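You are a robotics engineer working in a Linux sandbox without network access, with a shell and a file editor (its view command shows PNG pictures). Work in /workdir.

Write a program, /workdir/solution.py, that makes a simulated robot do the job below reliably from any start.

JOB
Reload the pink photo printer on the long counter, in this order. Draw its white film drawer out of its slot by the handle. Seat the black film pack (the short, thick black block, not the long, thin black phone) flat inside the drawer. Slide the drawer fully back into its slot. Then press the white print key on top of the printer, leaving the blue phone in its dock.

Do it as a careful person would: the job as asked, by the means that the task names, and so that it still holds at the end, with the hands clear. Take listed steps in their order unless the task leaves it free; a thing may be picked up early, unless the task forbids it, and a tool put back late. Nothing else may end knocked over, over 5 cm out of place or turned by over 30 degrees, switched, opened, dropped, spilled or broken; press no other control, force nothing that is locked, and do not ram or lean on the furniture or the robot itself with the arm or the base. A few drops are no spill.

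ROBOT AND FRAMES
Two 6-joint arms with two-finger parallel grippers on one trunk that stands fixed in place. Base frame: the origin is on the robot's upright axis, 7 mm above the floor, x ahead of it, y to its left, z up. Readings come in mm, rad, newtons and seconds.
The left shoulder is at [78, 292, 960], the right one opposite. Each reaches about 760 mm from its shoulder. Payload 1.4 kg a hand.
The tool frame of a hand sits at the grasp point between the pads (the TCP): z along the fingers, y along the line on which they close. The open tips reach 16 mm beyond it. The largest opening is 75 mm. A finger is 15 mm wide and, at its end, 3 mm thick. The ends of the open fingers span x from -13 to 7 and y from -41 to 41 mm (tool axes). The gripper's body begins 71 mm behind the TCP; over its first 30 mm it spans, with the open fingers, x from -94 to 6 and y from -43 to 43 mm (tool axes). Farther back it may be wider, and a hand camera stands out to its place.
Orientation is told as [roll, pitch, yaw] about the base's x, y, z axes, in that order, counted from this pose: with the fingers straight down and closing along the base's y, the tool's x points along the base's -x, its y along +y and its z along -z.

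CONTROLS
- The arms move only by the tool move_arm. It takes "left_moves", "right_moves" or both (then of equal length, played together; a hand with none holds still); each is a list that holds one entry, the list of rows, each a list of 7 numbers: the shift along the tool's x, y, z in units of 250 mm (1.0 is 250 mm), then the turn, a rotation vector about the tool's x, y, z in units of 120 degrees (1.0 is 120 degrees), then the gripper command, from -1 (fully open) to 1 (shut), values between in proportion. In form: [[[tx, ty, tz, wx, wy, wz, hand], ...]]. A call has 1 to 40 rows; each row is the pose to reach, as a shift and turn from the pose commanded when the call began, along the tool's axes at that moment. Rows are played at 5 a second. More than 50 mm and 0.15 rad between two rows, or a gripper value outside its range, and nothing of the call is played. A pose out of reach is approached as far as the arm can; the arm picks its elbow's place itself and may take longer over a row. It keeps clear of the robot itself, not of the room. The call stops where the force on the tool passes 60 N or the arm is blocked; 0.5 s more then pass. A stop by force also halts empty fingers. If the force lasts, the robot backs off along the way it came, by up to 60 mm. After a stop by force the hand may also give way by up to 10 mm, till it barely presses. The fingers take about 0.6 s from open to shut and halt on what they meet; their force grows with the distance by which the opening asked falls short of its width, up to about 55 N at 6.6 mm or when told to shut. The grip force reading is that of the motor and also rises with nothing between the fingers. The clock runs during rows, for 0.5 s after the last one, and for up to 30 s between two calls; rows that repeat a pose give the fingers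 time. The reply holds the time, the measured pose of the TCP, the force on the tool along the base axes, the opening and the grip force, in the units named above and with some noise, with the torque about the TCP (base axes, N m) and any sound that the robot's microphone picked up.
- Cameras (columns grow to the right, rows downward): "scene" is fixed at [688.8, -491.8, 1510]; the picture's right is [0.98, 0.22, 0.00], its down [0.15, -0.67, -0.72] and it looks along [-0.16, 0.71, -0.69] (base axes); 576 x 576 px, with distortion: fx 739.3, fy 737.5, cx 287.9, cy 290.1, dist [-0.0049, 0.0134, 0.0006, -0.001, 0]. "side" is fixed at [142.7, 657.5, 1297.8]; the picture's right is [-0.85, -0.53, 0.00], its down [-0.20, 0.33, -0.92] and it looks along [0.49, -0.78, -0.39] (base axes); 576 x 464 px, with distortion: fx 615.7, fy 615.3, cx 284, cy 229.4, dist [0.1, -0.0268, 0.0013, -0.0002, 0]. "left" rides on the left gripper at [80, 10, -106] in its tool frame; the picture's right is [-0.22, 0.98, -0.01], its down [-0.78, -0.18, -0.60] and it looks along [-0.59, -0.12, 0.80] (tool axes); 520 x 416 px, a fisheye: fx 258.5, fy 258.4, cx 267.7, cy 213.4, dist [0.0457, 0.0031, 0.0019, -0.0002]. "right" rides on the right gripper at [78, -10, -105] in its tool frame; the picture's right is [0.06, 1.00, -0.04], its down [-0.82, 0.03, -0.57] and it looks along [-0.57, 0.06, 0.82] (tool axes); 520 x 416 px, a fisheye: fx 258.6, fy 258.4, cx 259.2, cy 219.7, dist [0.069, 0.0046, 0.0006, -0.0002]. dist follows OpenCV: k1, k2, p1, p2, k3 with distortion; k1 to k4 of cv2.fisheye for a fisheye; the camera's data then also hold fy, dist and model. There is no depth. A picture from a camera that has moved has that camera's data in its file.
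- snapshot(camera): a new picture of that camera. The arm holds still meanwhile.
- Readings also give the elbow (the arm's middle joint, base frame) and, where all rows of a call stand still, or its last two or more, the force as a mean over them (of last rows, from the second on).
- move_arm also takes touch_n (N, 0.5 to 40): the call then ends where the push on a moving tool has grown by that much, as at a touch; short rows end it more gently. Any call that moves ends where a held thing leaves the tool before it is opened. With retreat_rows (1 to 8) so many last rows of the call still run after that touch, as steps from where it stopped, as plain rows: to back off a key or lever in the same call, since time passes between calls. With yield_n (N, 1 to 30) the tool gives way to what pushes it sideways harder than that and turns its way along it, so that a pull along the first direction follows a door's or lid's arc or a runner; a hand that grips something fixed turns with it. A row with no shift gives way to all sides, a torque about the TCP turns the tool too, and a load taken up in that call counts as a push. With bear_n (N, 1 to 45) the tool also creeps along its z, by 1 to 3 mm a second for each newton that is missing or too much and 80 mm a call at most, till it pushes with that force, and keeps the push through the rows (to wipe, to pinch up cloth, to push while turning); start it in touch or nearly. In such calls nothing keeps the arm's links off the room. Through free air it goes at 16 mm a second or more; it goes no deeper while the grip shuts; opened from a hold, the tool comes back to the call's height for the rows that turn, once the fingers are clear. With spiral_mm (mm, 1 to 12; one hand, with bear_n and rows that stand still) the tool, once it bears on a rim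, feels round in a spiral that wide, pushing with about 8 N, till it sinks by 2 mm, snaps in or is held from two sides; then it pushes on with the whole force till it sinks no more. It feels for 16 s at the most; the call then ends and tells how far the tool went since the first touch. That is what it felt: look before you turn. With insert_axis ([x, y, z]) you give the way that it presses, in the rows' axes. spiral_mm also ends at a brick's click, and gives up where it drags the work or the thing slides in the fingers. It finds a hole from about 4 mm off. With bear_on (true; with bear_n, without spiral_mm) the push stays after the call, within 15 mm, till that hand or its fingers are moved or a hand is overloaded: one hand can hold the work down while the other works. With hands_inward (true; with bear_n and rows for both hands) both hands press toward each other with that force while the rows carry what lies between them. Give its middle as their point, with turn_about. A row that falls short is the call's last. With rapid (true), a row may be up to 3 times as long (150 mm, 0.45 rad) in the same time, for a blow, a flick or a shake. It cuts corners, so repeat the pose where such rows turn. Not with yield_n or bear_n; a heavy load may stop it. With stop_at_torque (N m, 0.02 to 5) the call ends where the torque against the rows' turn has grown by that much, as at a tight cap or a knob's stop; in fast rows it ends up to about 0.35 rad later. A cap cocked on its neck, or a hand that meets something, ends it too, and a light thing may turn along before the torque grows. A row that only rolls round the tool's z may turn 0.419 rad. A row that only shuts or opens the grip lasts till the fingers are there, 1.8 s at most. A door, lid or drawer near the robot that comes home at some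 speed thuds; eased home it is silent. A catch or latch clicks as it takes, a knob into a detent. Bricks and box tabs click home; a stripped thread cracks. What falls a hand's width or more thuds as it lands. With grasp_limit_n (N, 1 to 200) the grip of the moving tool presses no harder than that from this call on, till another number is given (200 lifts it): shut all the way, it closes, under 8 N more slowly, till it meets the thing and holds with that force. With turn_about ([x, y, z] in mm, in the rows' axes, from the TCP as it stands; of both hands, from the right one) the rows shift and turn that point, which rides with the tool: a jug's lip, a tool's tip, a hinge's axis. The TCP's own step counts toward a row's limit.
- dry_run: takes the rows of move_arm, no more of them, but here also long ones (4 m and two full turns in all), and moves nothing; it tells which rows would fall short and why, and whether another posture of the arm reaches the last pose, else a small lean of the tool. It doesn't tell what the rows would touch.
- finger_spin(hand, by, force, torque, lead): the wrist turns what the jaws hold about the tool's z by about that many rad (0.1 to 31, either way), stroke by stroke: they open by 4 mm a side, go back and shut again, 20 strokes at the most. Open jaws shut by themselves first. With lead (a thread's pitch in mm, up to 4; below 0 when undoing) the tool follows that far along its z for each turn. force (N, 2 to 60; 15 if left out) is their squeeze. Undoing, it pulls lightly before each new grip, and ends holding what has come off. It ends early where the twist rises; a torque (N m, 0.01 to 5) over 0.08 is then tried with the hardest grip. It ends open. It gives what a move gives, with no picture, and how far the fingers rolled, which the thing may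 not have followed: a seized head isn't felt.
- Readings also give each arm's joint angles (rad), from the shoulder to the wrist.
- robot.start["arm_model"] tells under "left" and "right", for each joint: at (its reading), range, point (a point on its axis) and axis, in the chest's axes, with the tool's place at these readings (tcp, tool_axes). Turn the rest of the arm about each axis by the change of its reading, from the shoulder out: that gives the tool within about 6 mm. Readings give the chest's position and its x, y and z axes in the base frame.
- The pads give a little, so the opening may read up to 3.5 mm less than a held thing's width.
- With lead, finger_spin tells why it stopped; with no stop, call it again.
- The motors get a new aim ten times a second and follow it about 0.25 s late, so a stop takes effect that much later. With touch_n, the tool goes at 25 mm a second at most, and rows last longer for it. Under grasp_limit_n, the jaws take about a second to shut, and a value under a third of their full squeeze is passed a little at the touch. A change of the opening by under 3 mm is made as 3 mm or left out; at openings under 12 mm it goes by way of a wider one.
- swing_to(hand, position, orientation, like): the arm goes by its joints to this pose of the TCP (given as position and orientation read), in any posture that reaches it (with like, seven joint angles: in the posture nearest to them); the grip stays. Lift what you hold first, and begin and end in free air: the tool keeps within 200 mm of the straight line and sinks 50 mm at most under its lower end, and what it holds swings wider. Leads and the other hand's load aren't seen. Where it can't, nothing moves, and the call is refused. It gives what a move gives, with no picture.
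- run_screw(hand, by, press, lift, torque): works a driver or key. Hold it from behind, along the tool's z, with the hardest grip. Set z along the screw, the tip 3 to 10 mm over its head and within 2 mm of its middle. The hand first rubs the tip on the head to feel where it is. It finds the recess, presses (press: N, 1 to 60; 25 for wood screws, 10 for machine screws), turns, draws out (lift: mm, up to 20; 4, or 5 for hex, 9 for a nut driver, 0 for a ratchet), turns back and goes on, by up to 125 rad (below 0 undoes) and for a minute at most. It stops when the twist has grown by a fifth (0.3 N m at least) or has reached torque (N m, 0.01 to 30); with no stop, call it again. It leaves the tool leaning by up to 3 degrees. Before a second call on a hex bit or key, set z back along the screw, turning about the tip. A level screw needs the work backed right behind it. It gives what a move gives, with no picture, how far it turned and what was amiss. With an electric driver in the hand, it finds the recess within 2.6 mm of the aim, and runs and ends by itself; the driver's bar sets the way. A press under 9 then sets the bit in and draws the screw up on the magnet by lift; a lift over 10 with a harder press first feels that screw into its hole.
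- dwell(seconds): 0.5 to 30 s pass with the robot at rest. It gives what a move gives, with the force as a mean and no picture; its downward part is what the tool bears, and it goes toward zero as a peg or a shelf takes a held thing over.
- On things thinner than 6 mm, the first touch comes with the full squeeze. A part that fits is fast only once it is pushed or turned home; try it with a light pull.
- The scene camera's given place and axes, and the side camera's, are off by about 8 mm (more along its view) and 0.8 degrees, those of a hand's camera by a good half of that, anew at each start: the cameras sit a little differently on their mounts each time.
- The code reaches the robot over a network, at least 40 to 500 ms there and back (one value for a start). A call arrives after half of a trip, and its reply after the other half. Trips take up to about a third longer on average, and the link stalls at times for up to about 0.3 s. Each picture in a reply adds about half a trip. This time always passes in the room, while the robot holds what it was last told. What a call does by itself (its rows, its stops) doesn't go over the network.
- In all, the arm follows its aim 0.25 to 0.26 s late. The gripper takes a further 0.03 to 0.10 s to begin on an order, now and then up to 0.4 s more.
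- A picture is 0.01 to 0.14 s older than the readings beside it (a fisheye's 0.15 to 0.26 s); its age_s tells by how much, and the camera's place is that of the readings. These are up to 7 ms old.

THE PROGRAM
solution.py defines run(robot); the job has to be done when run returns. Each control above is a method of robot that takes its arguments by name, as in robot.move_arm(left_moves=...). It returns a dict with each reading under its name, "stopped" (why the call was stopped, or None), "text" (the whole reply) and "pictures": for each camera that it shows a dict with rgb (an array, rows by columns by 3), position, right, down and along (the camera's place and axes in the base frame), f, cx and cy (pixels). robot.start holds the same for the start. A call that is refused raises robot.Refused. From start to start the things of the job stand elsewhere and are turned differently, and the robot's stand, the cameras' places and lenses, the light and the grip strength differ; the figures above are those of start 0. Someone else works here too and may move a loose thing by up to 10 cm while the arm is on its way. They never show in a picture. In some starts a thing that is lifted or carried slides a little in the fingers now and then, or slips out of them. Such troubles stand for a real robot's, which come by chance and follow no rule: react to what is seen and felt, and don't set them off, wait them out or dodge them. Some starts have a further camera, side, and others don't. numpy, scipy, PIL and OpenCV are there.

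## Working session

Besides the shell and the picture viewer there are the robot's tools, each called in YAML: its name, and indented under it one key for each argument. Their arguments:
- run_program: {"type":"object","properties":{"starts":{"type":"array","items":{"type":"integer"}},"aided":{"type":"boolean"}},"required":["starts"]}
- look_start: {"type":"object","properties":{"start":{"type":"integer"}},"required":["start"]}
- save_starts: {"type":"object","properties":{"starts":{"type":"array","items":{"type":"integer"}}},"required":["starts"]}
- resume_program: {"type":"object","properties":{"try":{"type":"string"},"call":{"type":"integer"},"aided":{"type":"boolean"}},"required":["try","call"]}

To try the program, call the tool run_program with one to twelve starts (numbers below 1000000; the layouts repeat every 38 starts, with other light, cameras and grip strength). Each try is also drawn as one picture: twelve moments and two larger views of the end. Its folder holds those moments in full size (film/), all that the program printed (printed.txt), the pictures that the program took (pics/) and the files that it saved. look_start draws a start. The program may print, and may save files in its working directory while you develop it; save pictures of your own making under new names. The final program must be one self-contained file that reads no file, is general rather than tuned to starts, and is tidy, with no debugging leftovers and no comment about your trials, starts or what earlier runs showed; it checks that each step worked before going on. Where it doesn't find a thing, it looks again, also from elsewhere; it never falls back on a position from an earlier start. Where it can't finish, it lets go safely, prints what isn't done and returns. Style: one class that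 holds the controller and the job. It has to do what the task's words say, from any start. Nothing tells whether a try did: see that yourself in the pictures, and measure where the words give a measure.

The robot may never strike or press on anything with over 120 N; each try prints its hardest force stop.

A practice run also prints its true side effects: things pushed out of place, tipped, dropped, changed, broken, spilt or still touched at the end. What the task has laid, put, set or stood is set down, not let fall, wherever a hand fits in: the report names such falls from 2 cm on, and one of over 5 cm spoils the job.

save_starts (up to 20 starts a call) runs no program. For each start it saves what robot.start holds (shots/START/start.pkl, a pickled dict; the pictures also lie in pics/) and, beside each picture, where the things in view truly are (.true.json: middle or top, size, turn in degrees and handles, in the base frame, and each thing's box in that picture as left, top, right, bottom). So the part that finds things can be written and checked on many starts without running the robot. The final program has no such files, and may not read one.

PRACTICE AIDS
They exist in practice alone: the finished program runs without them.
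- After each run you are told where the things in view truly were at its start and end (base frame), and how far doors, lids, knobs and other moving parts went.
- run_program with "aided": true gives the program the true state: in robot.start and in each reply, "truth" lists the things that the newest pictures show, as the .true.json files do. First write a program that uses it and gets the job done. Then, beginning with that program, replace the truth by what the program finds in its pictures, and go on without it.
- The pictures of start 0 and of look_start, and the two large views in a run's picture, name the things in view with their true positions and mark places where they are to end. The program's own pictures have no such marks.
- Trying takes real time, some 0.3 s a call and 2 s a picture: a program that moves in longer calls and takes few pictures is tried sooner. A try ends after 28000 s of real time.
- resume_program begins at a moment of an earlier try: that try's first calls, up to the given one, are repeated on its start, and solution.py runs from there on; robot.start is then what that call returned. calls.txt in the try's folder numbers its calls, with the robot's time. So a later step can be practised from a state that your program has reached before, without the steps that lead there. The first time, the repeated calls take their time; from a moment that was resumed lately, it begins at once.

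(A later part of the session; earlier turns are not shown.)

```bash
cd /workdir && cat src/50_move.py
```

```text
    # ---------------------------------------------------------------- the arms

    def reading(self, hand):
        axes = Rotation.from_euler("xyz", self.last[hand + "_orientation"]).as_matrix()
        return pose(self.last[hand + "_position"], axes) @ lean(0, 0)

    def joints(self, hand):
        return np.array(self.last[hand + "_joint angles"], float)[JOINTS]

    def width(self, hand):
        return self.last[hand + "_gripper_width"]

    def arm_model(self, hand):
        chest = pose(self.last["chest position"], rot(rotvec(np.transpose(self.last["chest axes"]))))
        model = {key: np.array(value, float) for key, value in self.last["arm_model"][hand].items()}
        low, high = (model["range"][JOINTS] + [0.05, -0.05]).T
        low[ELBOW] = LEAST_BEND
        return {"at": model["at"][JOINTS], "low": low, "high": high,
                "point": apply(chest, model["point"][JOINTS]),
                "axis": unit(model["axis"][JOINTS] @ chest[:3, :3].T),
                "tool": chest @ pose(model["tcp"], rot(rotvec(model["tool_axes"].T)))}

    def forward(self, hand, angles):
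        """The tool's poses as they would be read, and the Jacobians, for rows of joint angles."""
        arm, axes, points = self.arms[hand], [], []
        T = np.tile(np.eye(4), (len(angles), 1, 1))
        step = T.copy()
        for angle, axis, point in zip((angles - arm["at"]).T, arm["axis"], arm["point"]):
            axes.append(T[:, :3, :3] @ axis)
            points.append(apply(T, point)[:, 0])
            step[:, :3, :3] = rot(np.outer(angle, axis))
            step[:, :3, 3] = point - step[:, :3, :3] @ point
            T = T @ step
        T, axes, points = T @ arm["tool"], np.stack(axes, 1), np.stack(points, 1)
        return T, np.swapaxes(np.concatenate([np.cross(axes, T[:, None, :3, 3] - points), axes], 2), 1, 2)

    def corrected(self, hand, poses, sign=1):
        """True poses for read ones; with sign -1, the readings at which true poses are reached."""
        error, poses = self.local[hand + " arm"], np.array(poses)
        poses[..., :3, 3] += sign * error[:3, 3]
        poses[..., :3, :3] = (error[:3, :3] if sign > 0 else error[:3, :3].T) @ poses[..., :3, :3]
        return poses

    def solve(self, hand, goals):
        """Joint angles for true poses of the hand, and by how many mm each falls short."""
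        arm, goals = self.arms[hand], self.corrected(hand, goals, -1)
        angles = np.tile([0, 0.9, 1.2, 0.6, 1.57, 0], (len(goals), 1))
        lever = np.repeat([1, 150], 3)
        for _ in range(30):
            T, J = self.forward(hand, angles)
            error = np.c_[goals[:, :3, 3] - T[:, :3, 3],
                          rotvec(goals[:, :3, :3] @ np.swapaxes(T[:, :3, :3], 1, 2))] * lever
            miss = norm(error, axis=1)
            if miss.max() < 0.01:
                break
            Jt = np.swapaxes(J, 1, 2) * lever
            damped = Jt @ np.swapaxes(Jt, 1, 2) + np.eye(6) * (1 + 100 * miss)[:, None, None]
            step = np.linalg.solve(damped, Jt @ error[..., None])[..., 0]
            angles = np.clip(angles + np.clip(step, -0.5, 0.5), arm["low"], arm["high"])
        return angles, miss

    def strain(self, hand, goals):
        """The cost of poses: under 1 at ease, a few near full stretch, over 10 out of reach."""
        arm, (angles, miss) = self.arms[hand], self.solve(hand, goals)
        spare = np.minimum(angles - arm["low"], arm["high"] - angles)
        return 5 * miss + 4 * np.sum(np.maximum(1 - spare / 0.45, 0) ** 2, 1)

    def hand_points(self, hand, opening):
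        """Points all over a hand, its camera and what it holds, in tool axes."""
        points = [fill(solid[2], 4) for solid in self.hand_solids(hand, opening)]
        points.append(apply(self.local[hand + " camera"], fill(HAND_CAMERA, 4)))
        if self.parent["pack"] == hand:
            points.append(apply(self.local["pack"], fill(PACK, 5)))
        return np.concatenate(points)

    def clearance(self, poses, points, frames=("counter", "printer", "drawer", "pack")):
        """For each pose, how near the points that ride with it come to the frames' solids."""
        points = apply(np.array(poses), points)
        nearest = np.full(points.shape[:-1], 1e3)
        boxes = [(frame, corners) for frame, _, corners in SOLIDS
                 if frame in frames and self.parent[frame] not in HANDS]
        if "counter" in frames:
            nearest = points[..., 2] - self.world("counter")[2, 3]
            boxes += [("printer", corners) for corners in KEEP_OUT]
        inside = {frame: apply(inv(self.world(frame)), points) for frame in {b[0] for b in boxes}}
        for frame, corners in boxes:
            beyond = np.maximum(corners[0] - inside[frame], inside[frame] - corners[-1])
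            nearest = np.minimum(nearest, norm(np.maximum(beyond, 0), axis=-1) + np.minimum(beyond.max(-1), 0))
        return nearest.min(-1)

    def play(self, hand, aims, **options):
        """Send the joints through the aims; returns whether the arm went all the way."""
        before, rows, went = self.reading(hand), [self.commanded[hand]], True
        for T in self.forward(hand, np.array([*aims, aims[-1]]))[0]:
            distance, angle = gap(rows[-1], T)
            rows += list(blend(rows[-1], T, np.linspace(0, 1, int(max(distance / 48, angle / 8)) + 2)[1:]))
        for first in range(1, len(rows), 40):
            steps = inv(rows[first - 1]) @ np.array(rows[first:first + 40])
            moves = np.c_[steps[:, :3, 3] / 250, rotvec(steps[:, :3, :3]) / np.radians(120),
                          np.full(len(steps), 1 - 2 * self.opening[hand] / OPEN)]
            self.last.update(self.robot.move_arm(**{hand + "_moves": [moves.tolist()]}, **options))
            self.heard += "".join(line for line in self.last["text"].splitlines() if "heard" in line)
            went = not self.last["stopped"] and "as far as the arm can" not in self.last["text"]
            if not went:
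                break
        self.commanded[hand], self.aim[hand] = rows[-1], aims[-1]
        if not went:
            self.take_stock(hand)
        distance, angle = gap(before, self.reading(hand))
        way = np.sqrt(distance + 2 * angle)
        self.doubt(hand + " arm", 0.8 + 0.25 * way, 0.15 + 0.035 * way)
        return went

    def take_stock(self, hand):
        """After a call that ended early, make the pose at which the arm stands the commanded one."""
        with contextlib.suppress(self.robot.Refused):
            self.last.update(self.robot.swing_to(
                hand=hand, position=list(self.last[hand + "_position"]),
                orientation=list(self.last[hand + "_orientation"]), like=list(self.last[hand + "_joint angles"])))
        self.commanded[hand], self.aim[hand] = self.reading(hand), self.joints(hand)

    def follow(self, hand, path, push=(0, 0, 0)):
        """Go through rows of joint angles, aiming ahead by the friction, the load and the push."""
        force = np.add(push, (0, 0, PACK_WEIGHT * (self.parent["pack"] == hand)))
        loads = force @ self.forward(hand, path)[1][:, :3] / STIFFNESS
        lead = np.clip(self.aim[hand] - self.load[hand] - self.joints(hand), -1.3 * FRICTION, 1.3 * FRICTION)
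        aims = []
        for angles, step, load in zip(path, np.diff([self.joints(hand), *path], axis=0), loads):
            lead = lead + (np.sign(step) * FRICTION - lead) * np.minimum(abs(step) / 0.006, 1)
            aims.append(angles + lead + load)
        self.load[hand] = loads[-1]
        return self.play(hand, aims)

    def glide(self, hand, goal, pace=8, push=(0, 0, 0)):
        """Move the hand along a straight line."""
        start = self.world(hand)
        return self.follow(hand, self.solve(hand, blend(start, goal, ease(start, goal, pace)))[0], push)

    def trim(self, hand, goal, within=1.8, tries=4):
        """Take out the rest of the position's error with as few joints as will do."""
        for _ in range(tries):
            error = goal[:3, 3] - self.world(hand)[:3, 3]
            if norm(error) < within:
                return
            error *= min(1, 12 / norm(error))
            angles, options = self.joints(hand), []
            J = self.forward(hand, angles[None])[1][0]
            lead = self.aim[hand] - self.load[hand] - angles
            for used in itertools.product((0, 1), repeat=5):
                A = J * [*used, 0]
                stiff = 80 ** 2 * A[3:].T @ A[3:] + 25 ** 2 * np.eye(6)
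                step = np.linalg.solve(A[:3].T @ A[:3] + stiff, A[:3].T @ error)
                slack = np.sign(step) * np.maximum(0.8 * FRICTION - np.sign(step) * lead, 0)
                cost = (norm(error - A[:3] @ step) ** 2 + step @ stiff @ step
                        + norm(0.12 * slack * norm(J[:3], axis=0)) ** 2)
                options.append((cost, step + slack))
            self.play(hand, [self.aim[hand] + cheapest(options)[1]] * 2)

    def travel(self, hand, goal):
        """Move the hand through free air, as low as keeps it clear of everything."""
        start, options = self.world(hand), []
        points = self.hand_points(hand, max(self.opening[hand], self.width(hand)))
        for rise in (None, 0, 30, 60, 100):
            stops = [start, goal]
            if rise is not None:
                height = min(max(start[2, 3], goal[2, 3]), self.world("counter")[2, 3] + 90) + rise
                stops[1:1] = [shift(z=height - T[2, 3]) @ T for T in stops if T[2, 3] < height - 5]
            angles = [self.joints(hand), *self.solve(hand, stops[1:])[0]]
            path = np.concatenate([a + np.outer(ease(A, B, 24), b - a)
                                   for a, b, A, B in zip(angles, angles[1:], stops, stops[1:])])
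            poses = self.corrected(hand, self.forward(hand, path)[0])
            wanted = np.min([self.clearance(T, points) + 0.25 * norm(poses[:, :3, 3] - T[:3, 3], axis=1)
                             for T in (start, poses[-1])], 0)
            options.append((np.min(self.clearance(poses, points) - np.minimum(wanted, 25)), path))
            if options[-1][0] > -3:
                break
        self.note("travel", hand, goal[:3, 3], [round(o[0]) for o in options])  #DEV
        return self.follow(hand, max(options, key=lambda option: option[0])[1])

    def steer(self, hand, thing, goal, within=2.5):
        """Bring the hand to goal() by its camera; returns False if the thing isn't where it was."""
        for _ in range(3):
            distance, angle = gap(self.world(hand), goal())
            if distance > 9 or angle > 3:
                self.glide(hand, goal(), 10)
            self.trim(hand, goal(), within * 0.7)
            if thing not in self.look(hand):
                return False
            if gap(self.world(hand), goal())[0] < within:
                break
        self.note("steer", gap(self.world(hand), goal()))  #DEV
        return gap(self.world(hand), goal())[0] < 10

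    def grip(self, hand, opening, **options):
        """Set the fingers, with the arm at ease where it stands."""
        self.opening[hand], self.load[hand] = opening, np.zeros(6)
        self.play(hand, [self.joints(hand)] * (2 if opening else 6), **options)

    def park(self, hand):
        if gap(self.world(hand), PARK[hand])[0] > 40:
            self.travel(hand, PARK[hand])

    def make_room_for(self, hand):
        self.park(HANDS[hand == "left"])
```

```bash
cd /workdir && cat src/60_job.py; cat dev/devtail.py; cat dev/build.py
```

```text
    # ---------------------------------------------------------------- finding things

    def fixed_cameras(self):
        return [camera for camera in ("scene", "side") if camera in self.robot.start["pictures"]]

    def pictures_all_round(self):
        """Pictures from the fixed cameras and then from the hands, at one place after another."""
        for camera in self.fixed_cameras():
            yield camera, self.snapshot(camera)
        for views in zip(*VIEWS.values()):
            for hand, view in zip(HANDS, views):
                self.make_room_for(hand)
                self.travel(hand, view)
                for camera in (hand, "scene"):
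                    yield camera, self.snapshot(camera)

    def find(self, thing, at_hand=()):
        for camera, picture in itertools.chain(at_hand, self.pictures_all_round()):
            if self.sees_printer(camera, picture) and thing == "printer":
                return
            if self.search(camera, picture, thing):
                return
        raise RuntimeError(f"the {thing} is nowhere to be seen")

    def survey(self):
        """Find the printer and the pack, and learn where the hands and their cameras truly are."""
        pictures = {camera: dict(picture) for camera, picture in self.robot.start["pictures"].items()}
        for hand in HANDS:
            self.fit(hand, pictures[hand], (hand,), 0.55)
        for thing in THINGS:
            self.find(thing, [(camera, pictures[camera]) for camera in self.fixed_cameras()])
        for camera in self.fixed_cameras():
            self.sees_printer(camera, pictures[camera])
        for hand in sorted(HANDS, key=lambda hand: abs(self.reading(hand)[1, 3])):
            self.travel(hand, VIEWS[hand][0])
            picture = self.snapshot(hand)
            self.fit(hand, picture, (hand,), 0.45)
            self.sees_printer(hand, picture)
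            self.sees_pack(hand, picture)

    # ---------------------------------------------------------------- planning

    def plan_handle(self):
        """The hand for the drawer, and its pose on the handle in the drawer's frame."""
        options, angles = [], np.array(list(itertools.product(range(40, 63, 2), (12, 19, 26))))
        for hand, side in SIDE.items():
            grips = np.array([HANDLE @ lean(0, tilt, 90 * side) @ turn(y=-swing) @ shift(z=-7)
                              for tilt, swing in angles])
            cost = self.strain(hand, self.world("printer") @ shift(4) @ grips)
            cost += np.sum(((angles - (44, 15)) / (12, 20)) ** 2, 1)
            options += [(c, hand, grip) for c, grip in zip(cost, grips)]
        return cheapest(options)[1:]

    def plan_touch(self, tips, tilts):
        """The hand, and its axes, for reaching the points with shut fingertips."""
        options = []
        for hand, side in SIDE.items():
            x, y = (tips[0] - self.arms[hand]["point"][0])[:2]
            leans = np.array([lean(np.degrees(np.arctan2(y, x)), tilt, 90 * side) for tilt in tilts])
            poses = np.array([shift(*tip) @ leans @ shift(z=-TIP) for tip in tips])
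            cost = self.strain(hand, poses.reshape(-1, 4, 4)).reshape(len(tips), -1).max(0)
            room = self.clearance(shift(z=10) @ poses, self.hand_points(hand, 0)).min(0)
            cost += ((tilts - tilts[0]) / 30) ** 2 + np.maximum(5 - room, 0)
            options += [(c, hand, axes) for c, axes in zip(cost, leans)]
        self.note("touch", min(o[0] for o in options))  #DEV
        return cheapest(options)[1:]

    def grip_costs(self, hand, places, grips, opening):
        """The cost of holding the pack at each of the places with each of the grips."""
        poses = np.array(places)[:, None] @ grips
        cost = self.strain(hand, (shift(z=15) @ poses).reshape(-1, 4, 4)).reshape(poses.shape[:2])
        fair = cost < 20
        if fair.any():
            points = self.hand_points(hand, opening)
            room = np.minimum(self.clearance(poses[fair], points, ("printer", "drawer")),
                              self.clearance(poses[fair], points[points[:, 2] < 0], ("counter",)) - 3)
            cost[fair] += 0.4 * np.maximum(4 - room, 0) ** 2
        return cost

    @staticmethod
    def pack_grips(tilts, offsets, banks=(0,)):
        """Poses of the hand across the pack's width, in the pack's frame, and how awkward each is."""
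        grips, costs = [], []
        for tilt, offset, bank in itertools.product(tilts, offsets, banks):
            axes = turn(x=bank) @ lean(0, tilt)
            lowest = apply(axes, box((-8, 7), (-36, 36), [16]))[:, 2].min()
            grips.append(shift(offset, 0, -6.5 - lowest) @ axes)
            costs.append(((tilt - 25) / 30) ** 2 + (offset / 28) ** 4 + (bank / 6) ** 2)
        return np.array(grips), np.array(costs)

    def seat(self, pitch=0):
        """The pack's pose in the open part of the drawer, its far end raised by pitch degrees."""
        middle = 2 + self.drawn_out() / 2
        return self.world("drawer") @ shift(middle - 46, 0, SEAT_HEIGHT - 9) @ turn(y=-pitch) @ shift(46, 0, 9)

    def plan_loading(self, places):
        """For each place of the pack: the cost, hand, end, grip and pitch of loading it from there."""
        grips, awkward = self.pack_grips(range(22, 55, 4), (-15, -22, -29))
        pitches, options, present = np.array([0, 4, 8]), [[] for _ in places], self.belief()
        self.expect_drawer(DRAWER_TRAVEL - 1, 0)
        for hand in HANDS:
            there = self.grip_costs(hand, [self.seat(pitch) for pitch in pitches], grips, 64)
            there += (pitches[:, None] / 6) ** 2
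            for flip in (turn(), turn(z=180)):
                here = self.grip_costs(hand, np.array(places) @ flip, grips, OPEN)
                for choice, costs in zip(options, here + there.min(0) + awkward):
                    i = costs.argmin()
                    choice.append((costs[i], hand, flip, grips[i], pitches[there[:, i].argmin()]))
        self.believe(present)
        return [cheapest(choice) for choice in options]

    def plan_transfer(self, places, drawbacks):
        """The cost, hand, end, grip and place of carrying the pack to one of the places."""
        grips, awkward = self.pack_grips(range(-15, 50, 10), (-25, -12, 0), (-8, 0, 8))
        pack, options = self.world("pack"), []
        drawbacks = drawbacks + [gap(pack, place)[0] / 150 for place in places]
        for hand in HANDS:
            there = self.grip_costs(hand, places, grips, OPEN) + drawbacks[:, None]
            for flip in (turn(), turn(z=180)):
                costs = self.grip_costs(hand, [pack @ flip], grips, OPEN)[0] + there.min(0) + awkward
                i = costs.argmin()
                options.append((costs[i], hand, flip, grips[i], places[there[:, i].argmin()]))
        return cheapest(options)

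    def pack_in_the_way(self):
        """Whether the drawer, or the hand that draws it, would run into the pack."""
        hand, grip = self.plan_handle()
        points = np.r_[apply(grip, self.hand_points(hand, AJAR)), fill(box((-24, 0), (-52, 52), (9, 35)), 6)]
        poses = [self.world("printer") @ shift(-x) for x in np.linspace(0, DRAWER_TRAVEL + 5, 8)]
        return self.clearance(poses, points, ("pack",)).min() < 8

    # ---------------------------------------------------------------- the pack

    def holds_pack(self, hand):
        return 57 < self.width(hand) < 70

    def pick(self, hand, flip, grip):
        """Take the pack and lift it a little; returns whether it is in the hand."""
        self.local["pack"] = self.local["pack"] @ flip
        self.doubt("pack", (4, 4, 0))
        planned = self.world("pack")
        self.make_room_for(hand)
        self.opening[hand] = OPEN
        self.travel(hand, shift(z=65) @ planned @ shift(-15) @ grip)
        if "pack" not in self.look(hand) or gap(planned, self.world("pack"))[0] > 20:
            return False
        if not self.steer(hand, "pack", lambda: shift(z=27) @ self.world("pack") @ grip):
            return False
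        self.glide(hand, self.world("pack") @ grip, 6)
        self.trim(hand, self.world("pack") @ grip, 2.5, 2)
        self.note("at pack", (inv(self.world("pack")) @ self.world(hand))[:3, 3] - grip[:3, 3])  #DEV
        if self.world(hand)[2, 3] - (self.world("pack") @ grip)[2, 3] < 7:
            self.grip(hand, 0, grasp_limit_n=35)
        if self.holds_pack(hand):
            held = inv(self.world(hand)) @ self.world("pack")
            squared = rot(np.cross(held[:3, 1], (0, 1, 0))) @ held[:3, :3]
            self.put("pack", hand, self.world(hand) @ pose(held[:3, 3] * [1, 0, 1], squared), 1, 1)
        else:
            self.grip(hand, OPEN)
        self.glide(hand, shift(z=28) @ self.world(hand))
        return self.still_held(hand)

    def still_held(self, hand):
        if self.parent["pack"] == hand and not self.holds_pack(hand):
            self.put("pack", "counter", self.lying(self.world("pack"), 9), (10, 10, 0), (0, 0, 8))
        return self.parent["pack"] == hand

    def lying(self, T, height):
        """The pose T laid level at a height over the counter."""
        heading = np.degrees(np.arctan2(T[1, 0], T[0, 0]))
        return shift(*T[:2, 3], self.world("counter")[2, 3] + height) @ turn(z=heading)

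    def let_go(self, hand, support, height, opening=OPEN):
        """Open the hand round the pack that rests on its support, and lift the fingers clear."""
        self.put("pack", support, self.lying(self.world("pack"), height), (3, 3, 0), (0, 0, 3))
        self.grip(hand, opening)
        self.glide(hand, shift(z=40) @ self.world(hand), 6)

    def lay_down(self, hand, place):
        self.travel(hand, shift(z=22) @ place @ inv(self.local["pack"]))
        if self.still_held(hand):
            self.look(hand)
            self.glide(hand, place @ inv(self.local["pack"]), 5)
            self.let_go(hand, "counter", 9)

    def drag(self, target):
        """Slide the pack toward a point, with the fingertips resting on its top."""
        top = self.world("pack")[:3, 3] + [0, 0, 9]
        hand, axes = self.plan_touch([top + [0, 0, 20], np.r_[target[:2], top[2]]], np.arange(20, 61, 4))

        def over(height):
            return shift(*self.world("pack")[:3, 3]) @ shift(z=9 + height) @ axes @ shift(z=-TIP)

        self.make_room_for(hand)
        self.opening[hand] = 0
        self.travel(hand, over(55))
        if "pack" in self.look(hand) and self.steer(hand, "pack", lambda: over(15), 4):
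            way = np.r_[target[:2] - self.world("pack")[:2, 3], 0]
            self.glide(hand, over(0), 4)
            self.glide(hand, over(0), push=(0, 0, -3))
            self.glide(hand, shift(*way) @ over(0), 6, unit(way) + (0, 0, -3))
            self.put("pack", "counter", shift(*way) @ self.world("pack"), (10, 10, 0), (0, 0, 8))
            self.grip(hand, 0)
            self.glide(hand, over(55))
        return hand

    def check_on_pack(self, hand):
        if "pack" not in self.look(hand):
            self.find("pack", [(hand, self.snapshot(hand))])

    def ready_pack(self):
        """Shift the pack till it is out of the drawer's way and can be loaded; returns that plan."""
        for _ in range(6):
            pack = self.world("pack")
            places = [self.world("printer") @ place for place in SPARE_PLACES]
            loading, *others = self.plan_loading([pack, *places])
            costs = np.array([plan[0] for plan in others])
            self.note("ready", loading[0], costs.min(), self.pack_in_the_way())  #DEV
            if loading[0] < costs.min() + 3 and (self.drawn_out() > 100 or not self.pack_in_the_way()):
                return loading[1:]
            cost, hand, flip, grip, place = self.plan_transfer(places, costs - costs.min())
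            self.note("transfer", cost, hand, grip[:3, 3], np.degrees(np.arccos(-grip[2, 2])))  #DEV
            if cost > 8:
                hand = self.drag(min(places, key=lambda place: gap(place, pack)[0])[:3, 3])
            elif self.pick(hand, flip, grip):
                self.lay_down(hand, place)
            self.check_on_pack(hand)
        raise RuntimeError("the pack can't be brought to where it can be loaded")

    def lower_into_drawer(self, hand, pitch):
        def over(height):
            return shift(z=height) @ self.seat(pitch) @ inv(self.local["pack"])

        self.travel(hand, shift(-12) @ over(42))
        for height in (38, 22, 10):
            if not self.still_held(hand):
                return
            self.steer(hand, "printer", lambda: over(height))
        self.glide(hand, over(0), 4)
        self.let_go(hand, "drawer", SEAT_HEIGHT, 72)

    def seated(self, hand):
        """Look into the drawer from above and tell whether the pack lies flat in it."""
        self.travel(hand, self.seat() @ shift(-50, 0, 100) @ lean(0, 38))
        picture = self.snapshot(hand)
        return self.sees_printer(hand, picture) and self.shows_pack_seated(hand, picture)

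    # ---------------------------------------------------------------- the steps of the job

    def stroke_drawer(self, hand, target, within):
        """Move the held handle in short strokes, watching that the printer itself stays put."""
        stood, force = self.world("printer"), 1.5
        while force < 9 and 2.5 < self.width(hand) < 12 and gap(stood, self.world("printer"))[0] < 10:
            rest = target - self.drawn_out()
            if abs(rest) < within:
                return
            inward, start = self.world("printer")[:3, 0], self.world(hand)
            way, length = -np.sign(rest) * inward, min(abs(rest) + 1, 40)
            self.glide(hand, shift(*way * length) @ start, 6, way * force)
            self.expect_drawer(self.drawn_out() + (start - self.world(hand))[:3, 3] @ inward, 4)
            self.doubt("printer", (3, 3, 0), (0, 0, 1.5))
            if "printer" not in self.look(hand):
                return
            if abs(rest) - abs(target - self.drawn_out()) < 30:
                force += 2

    def slide_drawer(self, target, within):
        """Move the drawer by its handle till it is seen to be drawn out as far as the target."""
        for _ in range(4):
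            if abs(self.drawn_out() - target) < within:
                return
            hand, grip = self.plan_handle()

            def before(distance):
                return self.world("drawer") @ grip @ shift(z=-distance)

            self.make_room_for(hand)
            self.opening[hand] = AJAR
            self.travel(hand, shift(z=25) @ before(50))
            if "printer" not in self.look(hand) or not self.steer(hand, "printer", lambda: before(22)):
                self.find("printer")
                continue
            self.glide(hand, before(0), 6)
            self.trim(hand, before(0), 2.5, 2)
            self.note("at handle", (inv(before(0)) @ self.world(hand))[:3, 3])  #DEV
            self.grip(hand, 0, grasp_limit_n=200)
            self.stroke_drawer(hand, target, 0.6 * within)
            self.grip(hand, AJAR - 4)
            self.glide(hand, self.world(hand) @ shift(z=-35))
            self.doubt("drawer", (3, 0, 0))
            if "printer" not in self.look(hand):
                self.find("printer")
        if abs(self.drawn_out() - target) >= within:
            raise RuntimeError(f"the drawer stays {self.drawn_out():.0f} mm out")

    def open_drawer(self):
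        self.ready_pack()
        self.slide_drawer(DRAWER_TRAVEL, 4.5)

    def seat_pack(self):
        for _ in range(8):
            hand, flip, grip, pitch = self.ready_pack()
            self.note("load", hand, grip[:3, 3], np.degrees(np.arccos(-grip[2, 2])), pitch)  #DEV
            if self.pick(hand, flip, grip):
                self.lower_into_drawer(hand, pitch)
                if self.seated(hand):
                    self.put("pack", "drawer", self.seat(), 0, 0)
                    return
            self.check_on_pack(hand)
        raise RuntimeError("the pack won't go into the drawer")

    def shut_drawer(self):
        self.slide_drawer(0, 1.5)

    def press_key(self):
        for _ in range(3):
            key = (self.world("printer") @ KEY)[:3, 3]
            hand, axes = self.plan_touch([key, key + [0, 0, 12]], np.arange(40, 80, 2))

            def over(height):
                return shift(*(self.world("printer") @ KEY)[:3, 3]) @ shift(z=height) @ axes @ shift(z=-TIP)

            self.make_room_for(hand)
            self.opening[hand] = 0
            self.travel(hand, over(30) @ shift(z=-25))
            if "printer" not in self.look(hand) or not self.steer(hand, "printer", lambda: over(12), 3):
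                self.find("printer")
                continue
            self.heard = ""
            self.glide(hand, over(2), 3)
            for force in (1, 2.5, 4.5, 7, 10):
                clicked = "click" in self.heard
                self.glide(hand, over(0), 3, (0, 0, -force))
                self.note("key", force, (inv(self.world("printer") @ KEY) @ self.world(hand) @ shift(z=TIP))[:3, 3], self.heard)  #DEV
                if clicked and force > 4:
                    break
            self.glide(hand, over(35) @ shift(z=-10))
            if "click" in self.heard:
                return
        raise RuntimeError("the key didn't click")

    def withdraw(self):
        """Put down what is held and take both hands away."""
        for hand in sorted(HANDS, key=lambda hand: -self.reading(hand)[0, 3]):
            if self.still_held(hand):
                self.lay_down(hand, self.world("printer") @ SPARE_PLACES[hand == "left"])
            self.park(hand)

    def run(self):
        steps = [("find the printer and the pack", self.survey), ("draw out the drawer", self.open_drawer),
                 ("seat the film pack", self.seat_pack), ("shut the drawer", self.shut_drawer),
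                 ("press the print key", self.press_key)]
        try:
            while steps:
                steps[0][1]()
                print("Done:", steps.pop(0)[0])
        except (RuntimeError, self.robot.Refused) as trouble:
            print(f"Not done: {', '.join(name for name, _ in steps)} ({trouble})")
        with contextlib.suppress(self.robot.Refused):
            self.withdraw()


def run(robot):
    Reloader(robot).run()

import pickle, re, time, sys, traceback
np.set_printoptions(precision=1, suppress=True, linewidth=220)
def _fmt(a):
    if isinstance(a,(float,np.floating)): return '%.2f'%a if abs(a)<1 else '%.1f'%a
    if isinstance(a,(list,tuple,np.ndarray)): return '['+' '.join(_fmt(x) for x in a)+']'
    return str(a)
class Spy:
    def __init__(s,robot,owner): s.r=robot;s.o=owner;s.start=robot.start;s.Refused=robot.Refused;s.n=0
    def __getattr__(s,name):
        def f(**k):
            r=getattr(s.r,name)(**k);s.n+=1
            ex=[l for l in r['text'].split('\n') if l and not re.match(r'(time_s|left_|right_|chest|taken|left joints|right joints)',l)]
            if ex or r.get('stopped'): s.o.note('!!',name,r.get('stopped'),ex)
            for t in r.get('truth',[]) or []:
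                if 'top' not in t: s.o.T[t['name']]=t
            for p in r['pictures'].values(): p['n']=s.n
            return r
        return f
class Dev(Reloader):
    def __init__(s,robot):
        s.lines=[];s.fits=[];s.pics={};s.T={};s.cost=0;s.insearch=False
        super().__init__(Spy(robot,s))
    def note(s,*a): s.lines.append('%d %.0fs '%(s.robot.n,s.last['time_s'])+' '.join(_fmt(x) for x in a))
    def state(s):
        P=s.world('printer');K=inv(s.world('drawer' if s.parent['pack']=='drawer' else 'printer'))@s.world('pack')
        return 'P',np.r_[P[:3,3],np.degrees(rotvec(P[:3,:3])[2])],'out',s.drawn_out(),'K',s.parent['pack'],K[:3,3],Rotation.from_matrix(K[:3,:3]).as_euler('xyz',degrees=True).round(1)
    def search(s,*a):
        s.insearch=True;r=super().search(*a);s.insearch=False;s.keep(a[0],a[1],THINGS[a[2]][0],s.belief(),float(r));s.note('  found',r,*s.state());return r
    def keep(s,camera,picture,frames,b,m):
        key=(picture.get('n',0),camera)
        if key not in s.pics: s.pics[key]={k:(cv2.imencode('.png',v)[1] if k=='rgb' else v) for k,v in picture.items() if isinstance(k,str)}
        s.fits.append(dict(key=key,frames=frames,prior=b,post=s.belief(),merit=m,last={k:v for k,v in s.last.items() if k not in('pictures','truth')},T=dict(s.T)))
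    def fit(s,camera,picture,frames,least=.5):
        b=s.belief();m=super().fit(camera,picture,frames,least)
        if not s.insearch:
            s.keep(camera,picture,frames,b,m)
            if s.dev:
                st=s.state()
                s.note('  fit',camera,frames[0],'OK' if m else 'NO',s.dev[0]['merit'],len(s.dev[0]['w']),*(st[4:] if frames[0]=='pack' else st[:4] if frames[0]=='printer' else ()),*(('arm',s.local[camera+' arm'][:3,3]) if camera in HANDS and frames[0]=='printer' else ()))
        return m
    def glide(s,h,G,*a,**k):
        r=super().glide(h,G,*a,**k);s.note('    glide',h,G[:3,3],'err',s.world(h)[:3,3]-G[:3,3],gap(s.world(h),G)[1],'q',s.joints(h)[2],'w',s.width(h));return r
    def trim(s,h,G,*a,**k):
        n=s.robot.n;r=super().trim(h,G,*a,**k)
        if s.robot.n>n: s.note('    trim',s.robot.n-n,'err',s.world(h)[:3,3]-G[:3,3],gap(s.world(h),G)[1])
        return r
    def grip(s,h,*a,**k):
        p=s.world(h)[:3,3];super().grip(h,*a,**k);s.note('    grip',h,a[0],'w',s.width(h),'moved',s.world(h)[:3,3]-p)
def run(robot):
    d=Dev(robot);t=time.process_time()
    try: d.run()
    except Exception: print(traceback.format_exc()[-900:])
    print('calls',d.robot.n,'pics',len(d.pics),'cpu %.0f'%(time.process_time()-t),' '.join(_fmt(x) for x in d.state()))
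    open('notes.txt','w').write('\n'.join(d.lines)+'\n')
    pickle.dump(dict(start=robot.start,fits=d.fits,pics=d.pics),open('log.pkl','wb'))
import sys,glob
def source(dev=True):
    s=''.join(open(f).read() for f in sorted(glob.glob('/workdir/src/*.py')))
    if dev: return s+open('/workdir/dev/devtail.py').read()
    return ''.join(l for l in s.splitlines(True) if not l.rstrip().endswith('#DEV')).replace(', raw=False','')
if __name__=='__main__':
    open('/workdir/solution.py','w').write(source('final' not in sys.argv))
```

```bash
cd /workdir && grep -n "SEATED?" runs/009_*/notes.txt; echo; grep -n "key\b" runs/009_*/notes.txt | cut -c1-200; echo; grep -n '!!' runs/009_*/notes.txt | cut -c1-220
```

```text
runs/009_start1/notes.txt:114:78 112s SEATED? 1.1 0.46
runs/009_start2/notes.txt:101:65 118s SEATED? 1.1 0.77
runs/009_start3/notes.txt:137:94 135s SEATED? 0.72 0.28
runs/009_start4/notes.txt:123:92 145s SEATED? 0.95 0.57
runs/009_start5/notes.txt:109:66 100s SEATED? 0.70 0.18
runs/009_start6/notes.txt:110:78 124s SEATED? 0.89 0.58

runs/009_start1/notes.txt:142:99 142s key 1 [0.08 -0.63 -1.2] heard: click
runs/009_start1/notes.txt:144:100 143s key 2.5 [-0.12 -0.61 -1.3] heard: click
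runs/009_start1/notes.txt:146:101 145s key 4.5 [-0.88 -1.1 -2.4] heard: click
runs/009_start2/notes.txt:129:86 154s key 1 [-0.03 -0.75 -0.67] heard: click
runs/009_start2/notes.txt:131:87 155s key 2.5 [-0.34 0.08 -2.1] heard: click
runs/009_start2/notes.txt:133:88 156s key 4.5 [-1.3 -0.91 -3.4] heard: click
runs/009_start3/notes.txt:166:118 167s key 1 [-0.10 -0.79 -0.74] heard: click
runs/009_start3/notes.txt:168:119 168s key 2.5 [-1.1 -0.30 -2.0] heard: click
runs/009_start3/notes.txt:170:120 169s key 4.5 [-1.1 -0.08 -3.4] heard: click
runs/009_start4/notes.txt:154:117 196s key 1 [-0.48 -0.01 1.6] 
runs/009_start4/notes.txt:156:118 197s key 2.5 [-0.88 0.40 0.21] 
runs/009_start4/notes.txt:158:119 198s key 4.5 [0.00 0.23 -1.3] 
runs/009_start4/notes.txt:160:120 199s key 7 [-1.4 -0.10 -2.3] 
runs/009_start4/notes.txt:162:121 201s key 10 [-1.8 0.24 -6.5] 
runs/009_start4/notes.txt:174:130 211s key 1 [0.64 -0.60 1.5] 
runs/009_start4/notes.txt:176:131 213s key 2.5 [0.51 -0.39 1.2] 
runs/009_start4/notes.txt:178:132 214s key 4.5 [-0.17 0.05 -1.2] 
runs/009_start4/notes.txt:180:133 215s key 7 [-0.87 0.91 -2.4] 
runs/009_start4/notes.txt:182:134 216s key 10 [-1.8 1.2 -6.6] 
runs/009_start4/notes.txt:192:141 226s key 1 [0.38 -1.0 1.7] 
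runs/009_start4/notes.txt:194:142 227s key 2.5 [-0.19 0.49 0.72] 
runs/009_start4/notes.txt:196:143 228s key 4.5 [0.07 -0.12 -0.45] 
runs/009_start4/notes.txt:198:144 230s key 7 [-0.34 0.21 -2.4] 
runs/009_start4/notes.txt:200:145 231s key 10 [-2.1 0.03 -6.0] 
runs/009_start6/notes.txt:154:114 175s key 1 [-0.05 -0.34 1.4] 
runs/009_start6/notes.txt:156:115 176s key 2.5 [-0.27 0.02 -1.6] 
runs/009_start6/notes.txt:159:116 178s key 4.5 [-1.5 0.83 -4.1] heard: click
runs/009_start6/notes.txt:161:117 179s key 7 [-1.8 0.84 -5.9] heard: click

runs/009_start1/notes.txt:127:89 128s !! move_arm None [heard: thud]
runs/009_start1/notes.txt:140:99 141s !! move_arm None [heard: click]
runs/009_start2/notes.txt:114:76 137s !! move_arm None [heard: thud]
runs/009_start2/notes.txt:127:86 152s !! move_arm None [heard: click]
runs/009_start3/notes.txt:86:54 90s !! move_arm stopped in row 5 (left hand): the held thing left the tool; the commanded pose is now the measured one [stopped in row 5 (left hand): the held thing left the tool; the comm
runs/009_start3/notes.txt:151:108 154s !! move_arm None [heard: thud]
runs/009_start3/notes.txt:164:118 166s !! move_arm None [heard: click]
runs/009_start4/notes.txt:139:106 170s !! move_arm None [heard: thud]
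runs/009_start6/notes.txt:123:89 142s !! move_arm None [heard: thud]
runs/009_start6/notes.txt:157:116 176s !! move_arm None [heard: click]
```

```bash
cd /workdir && cat dev/show.py; cat dev/mont.py; cat dev/vis.py | head -60; ls runs
```

```text
from vis import *
def load(run):
    L=pickle.load(open(glob.glob(f'/workdir/runs/{run}/log.pkl')[0],'rb'));v=V(L['start']);return L,v
def pic(L,key):
    p=dict(L['pics'][key]);p['rgb']=cv2.imdecode(p['rgb'],1);return p
def restore(L,v,f,which='post'):
    v.last=f['last'];v.believe(f[which]);return pic(L,f['key'])
if __name__=='__main__':
    ims=[];lab=[];crop='full' not in sys.argv
    for a in sys.argv[1:]:
        if a=='full': continue
        if 'start' in a: L,v=load(a);run_=a;continue
        f=[f for f in L['fits'] if f['key'][0]==int(a)][-1];p=restore(L,v,f)
        ims.append(overlay(v,f['key'][1],p,[('printer','drawer'),('pack',)],crop=crop));lab.append('%s %s %s'%(run_,a,f['key'][1]))
    mont(ims,'/workdir/view/a.png',min(3,len(ims)),560,lab)
import sys, numpy as np, cv2
def mont(files, out, cols=4, w=480, labels=None):
    ims=[]
    for i,f in enumerate(files):
        im=cv2.imread(f) if isinstance(f,str) else f
        if im is None: im=np.zeros((100,100,3),np.uint8)
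        h=int(im.shape[0]*w/im.shape[1]); im=cv2.resize(im,(w,h),interpolation=cv2.INTER_AREA if w<im.shape[1] else cv2.INTER_CUBIC)
        t=labels[i] if labels else (f[-32:] if isinstance(f,str) else str(i))
        cv2.putText(im,t,(3,14),0,0.45,(0,0,0),3);cv2.putText(im,t,(3,14),0,0.45,(0,255,255),1)
        ims.append(im)
    H=max(i.shape[0] for i in ims)
    ims=[np.pad(i,((0,H-i.shape[0]),(0,0),(0,0))) for i in ims]
    while len(ims)%cols: ims.append(np.zeros_like(ims[0]))
    cv2.imwrite(out,np.vstack([np.hstack(ims[i:i+cols]) for i in range(0,len(ims),cols)]))
if __name__=='__main__':
    mont(sys.argv[4:],sys.argv[1],int(sys.argv[2]),int(sys.argv[3]))
import sys,os; sys.path.insert(0,'/workdir/dev')
os.environ['OPENBLAS_NUM_THREADS']='1'
import pickle,json,glob,time
from mont import mont
from build import source
exec(source())
def V(start):
    class R: Refused=KeyError
    R.start=start
    v=Dev(R);v.keep=lambda *a:None
    return v
np.set_printoptions(precision=1,suppress=True,linewidth=220)
def truth(ts,T=None):
    T={} if T is None else T
    for t in ts or []:
        if 'top' not in t: T[t['name']]=t
    return T
def tprinter(T):
    d=T['film drawer'];R=rot([0,0,np.arctan2(-d['axis'][1],-d['axis'][0])])
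    return pose((np.array(d['centre'])+R@[-54.5+d['now'],0,-17]+np.array(d['handles'][0])+R@[20+d['now'],0,-24])/2,R),d['now']
def tpack(T):
    t=T['film pack'];return shift(*t['centre'])@turn(z=(t['yaw']+180)%180-90)
def shot(i):
    st=pickle.load(open(f'/workdir/shots/{i}/start.pkl','rb'))
    return st,truth(json.load(open(f'/workdir/shots/{i}/pics/000_scene.true.json'))['things'])
def overlay(v,cam,pic,groups,S=3,crop=True):
    im=cv2.resize(pic['rgb'][...,::-1],None,fx=S,fy=S,interpolation=cv2.INTER_CUBIC);al=[]
    for fr,col in zip(groups,[(0,255,0),(0,255,255),(255,255,0)]):
        e=v.outline(cam,pic,fr)
        if not len(e['line']):continue
        px=v.motion(cam,pic,e)[0];al.append(px);ag=v.agreement(pic,.8,e,px[None])[0]
        for p,a in zip(px,ag): cv2.circle(im,tuple(np.round(((p+.5)*S-.5)*16).astype(int)),20,col if a>.25 else (0,0,255),-1,cv2.LINE_AA,4)
    if crop and al:
        a=np.vstack(al)*S;c=(a.min(0)+a.max(0))/2;h=max((a.max(0)-a.min(0))/[1.25,1])/2+25;h=np.array([h*1.25,h])
        lo=np.maximum(c-h,0).astype(int);hi=(c+h).astype(int);im=im[lo[1]:hi[1],lo[0]:hi[0]]
        H=int(im.shape[1]/1.25)
        im=np.pad(im,((0,max(0,H-im.shape[0])),(0,max(0,int(im.shape[0]*1.25)-im.shape[1])),(0,0)))
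    return im
002_start9
003_start2
003_start9
004_start14
005_start14
006_start1
006_start16
006_start17
008_start0
008_start14
009_start1
009_start2
009_start3
009_start4
009_start5
009_start6
```

```bash
cd /workdir && sed -n 140,205p runs/009_start4/notes.txt | cut -c1-170; cat runs/009_start4/printed.txt; ls runs/009_start4 runs/009_start4/film
```

```text
106 172s     glide left [715.8 39.6 832.9] err [-1.1 0.15 0.50] 0.21 q 0.86 w 6.1
107 172s   fit left printer OK 0.82 399 P [739.9 37.3 805.7 2.1] out 0.36 arm [-1.3 0.36 -6.9]
108 174s     grip left 20 w 20.2 moved [-0.60 -1.0 -1.5]
109 176s     glide left [689.5 53.4 851.8] err [-1.0 0.91 -3.8] 0.72 q 1.1 w 20.2
110 176s   fit left printer OK 0.83 378 P [739.9 37.3 805.7 2.1] out 0.18 arm [-1.2 0.39 -7.7]
110 176s touch 2.2
110 176s travel left [340.0 410.0 1010.0] [-1]
111 182s travel right [735.8 -22.7 910.0] [-3 -3 0]
113 190s   fit right printer OK 0.75 351 P [739.7 37.8 805.7 2.2] out 0.47 arm [-3.3 -2.0 -0.88]
114 192s     glide right [758.3 -12.8 886.8] err [-0.04 1.0 1.5] 0.26 q 0.63 w 0.00
115 192s   fit right printer OK 0.69 304 P [739.7 37.9 805.7 2.3] out 0.48 arm [-3.4 -2.1 -1.3]
115 192s steer [1.5 0.40]
116 194s     glide right [758.5 -12.7 876.8] err [-0.08 -0.38 0.47] 0.14 q 0.63 w 0.00
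117 196s     glide right [758.5 -12.7 874.8] err [-0.48 -0.08 1.5] 0.38 q 0.64 w 0.00
117 196s key 1 [-0.48 -0.01 1.6] 
118 197s     glide right [758.5 -12.7 874.8] err [-0.88 0.32 0.17] 0.26 q 0.64 w 0.00
118 197s key 2.5 [-0.88 0.40 0.21] 
119 198s     glide right [758.5 -12.7 874.8] err [0.02 0.22 -1.2] 0.39 q 0.62 w 0.00
119 198s key 4.5 [0.00 0.23 -1.3] 
120 199s     glide right [758.5 -12.7 874.8] err [-1.4 -0.18 -2.4] 0.67 q 0.65 w 0.00
120 199s key 7 [-1.4 -0.10 -2.3] 
121 201s     glide right [758.5 -12.7 874.8] err [-1.8 0.22 -6.1] 1.6 q 0.62 w 0.00
121 201s key 10 [-1.8 0.24 -6.5] 
122 203s     glide right [749.4 -16.4 911.9] err [-0.43 -1.4 -4.4] 0.70 q 0.81 w 0.00
122 203s touch 2.3
122 203s travel right [735.9 -22.0 910.0] [5]
124 205s   fit right printer OK 0.77 338 P [739.7 37.8 805.7 2.3] out 0.49 arm [-4.1 -0.18 -2.6]
125 206s     glide right [758.5 -12.8 886.8] err [-1.2 0.62 -1.2] 0.48 q 0.65 w 0.00
126 206s   fit right printer OK 0.67 318 P [740.0 37.4 805.7 2.2] out 0.44 arm [-4.9 1.4 -1.2]
127 208s     trim 1 err [0.03 -0.34 -0.06] 0.36
128 208s   fit right printer OK 0.68 304 P [740.0 37.3 805.7 2.1] out 0.46 arm [-4.9 1.6 -1.4]
128 208s steer [0.28 0.45]
129 210s     glide right [758.6 -13.4 876.8] err [-0.87 -0.94 -0.04] 0.20 q 0.66 w 0.00
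130 211s     glide right [758.6 -13.4 874.8] err [0.63 -0.54 1.5] 0.26 q 0.63 w 0.00
130 211s key 1 [0.64 -0.60 1.5] 
131 213s     glide right [758.6 -13.4 874.8] err [0.53 -0.44 1.2] 0.45 q 0.64 w 0.00
131 213s key 2.5 [0.51 -0.39 1.2] 
132 214s     glide right [758.6 -13.4 874.8] err [-0.17 -0.04 -1.3] 0.69 q 0.65 w 0.00
132 214s key 4.5 [-0.17 0.05 -1.2] 
133 215s     glide right [758.6 -13.4 874.8] err [-0.87 0.76 -2.4] 0.49 q 0.65 w 0.00
133 215s key 7 [-0.87 0.91 -2.4] 
134 216s     glide right [758.6 -13.4 874.8] err [-1.8 0.96 -6.4] 1.1 q 0.65 w 0.00
134 216s key 10 [-1.8 1.2 -6.6] 
135 219s     glide right [749.6 -17.1 911.9] err [0.98 -2.7 -4.6] 0.38 q 0.81 w 0.00
135 219s touch 2.2
135 219s travel right [736.0 -22.7 910.0] [4]
137 221s   fit right printer OK 0.77 335 P [739.9 37.5 805.7 2.0] out 0.46 arm [-3.7 -1.9 -2.5]
138 222s     glide right [758.5 -13.3 886.8] err [-1.2 0.74 0.88] 0.11 q 0.66 w 0.00
139 222s   fit right printer OK 0.68 308 P [739.9 37.5 805.7 2.1] out 0.45 arm [-3.4 -2.1 -1.2]
139 222s steer [2.5 0.17]
140 225s     glide right [758.5 -13.2 876.8] err [0.98 0.17 3.6] 0.55 q 0.62 w 0.00
141 226s     glide right [758.5 -13.2 874.8] err [0.38 -1.0 1.4] 0.94 q 0.64 w 0.00
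141 226s key 1 [0.38 -1.0 1.7] 
142 227s     glide right [758.5 -13.2 874.8] err [-0.22 0.47 0.64] 0.31 q 0.63 w 0.00
142 227s key 2.5 [-0.19 0.49 0.72] 
143 228s     glide right [758.5 -13.2 874.8] err [0.08 -0.13 -0.46] 0.10 q 0.63 w 0.00
143 228s key 4.5 [0.07 -0.12 -0.45] 
144 230s     glide right [758.5 -13.2 874.8] err [-0.32 0.17 -2.4] 0.31 q 0.63 w 0.00
144 230s key 7 [-0.34 0.21 -2.4] 
145 231s     glide right [758.5 -13.2 874.8] err [-2.0 -0.13 -5.7] 1.3 q 0.65 w 0.00
145 231s key 10 [-2.1 0.03 -6.0] 
146 234s     glide right [749.5 -16.9 911.9] err [-0.27 -2.2 -3.2] 0.45 q 0.82 w 0.00
146 234s travel right [340.0 -410.0 1010.0] [-10 -10 -3]
Done: find the printer and the pack
Done: draw out the drawer
Done: seat the film pack
Done: shut the drawer
Not done: press the print key (the key didn't click)
calls 147 pics 45 cpu 13 P [739.9 37.5 805.7 2.1] out 0.45 K drawer [56.6 -0.00 22.0] [-0.00 0.00 0.00]
runs/009_start4:
calls.txt
film
film.png
log.pkl
notes.txt
pics
printed.txt
solution.py

runs/009_start4/film:
00_0s.png
01_22s.png
02_35s.png
03_53s.png
04_73s.png
05_97s.png
06_109s.png
07_129s.png
08_157s.png
09_192s.png
10_215s.png
11_241s.png
```

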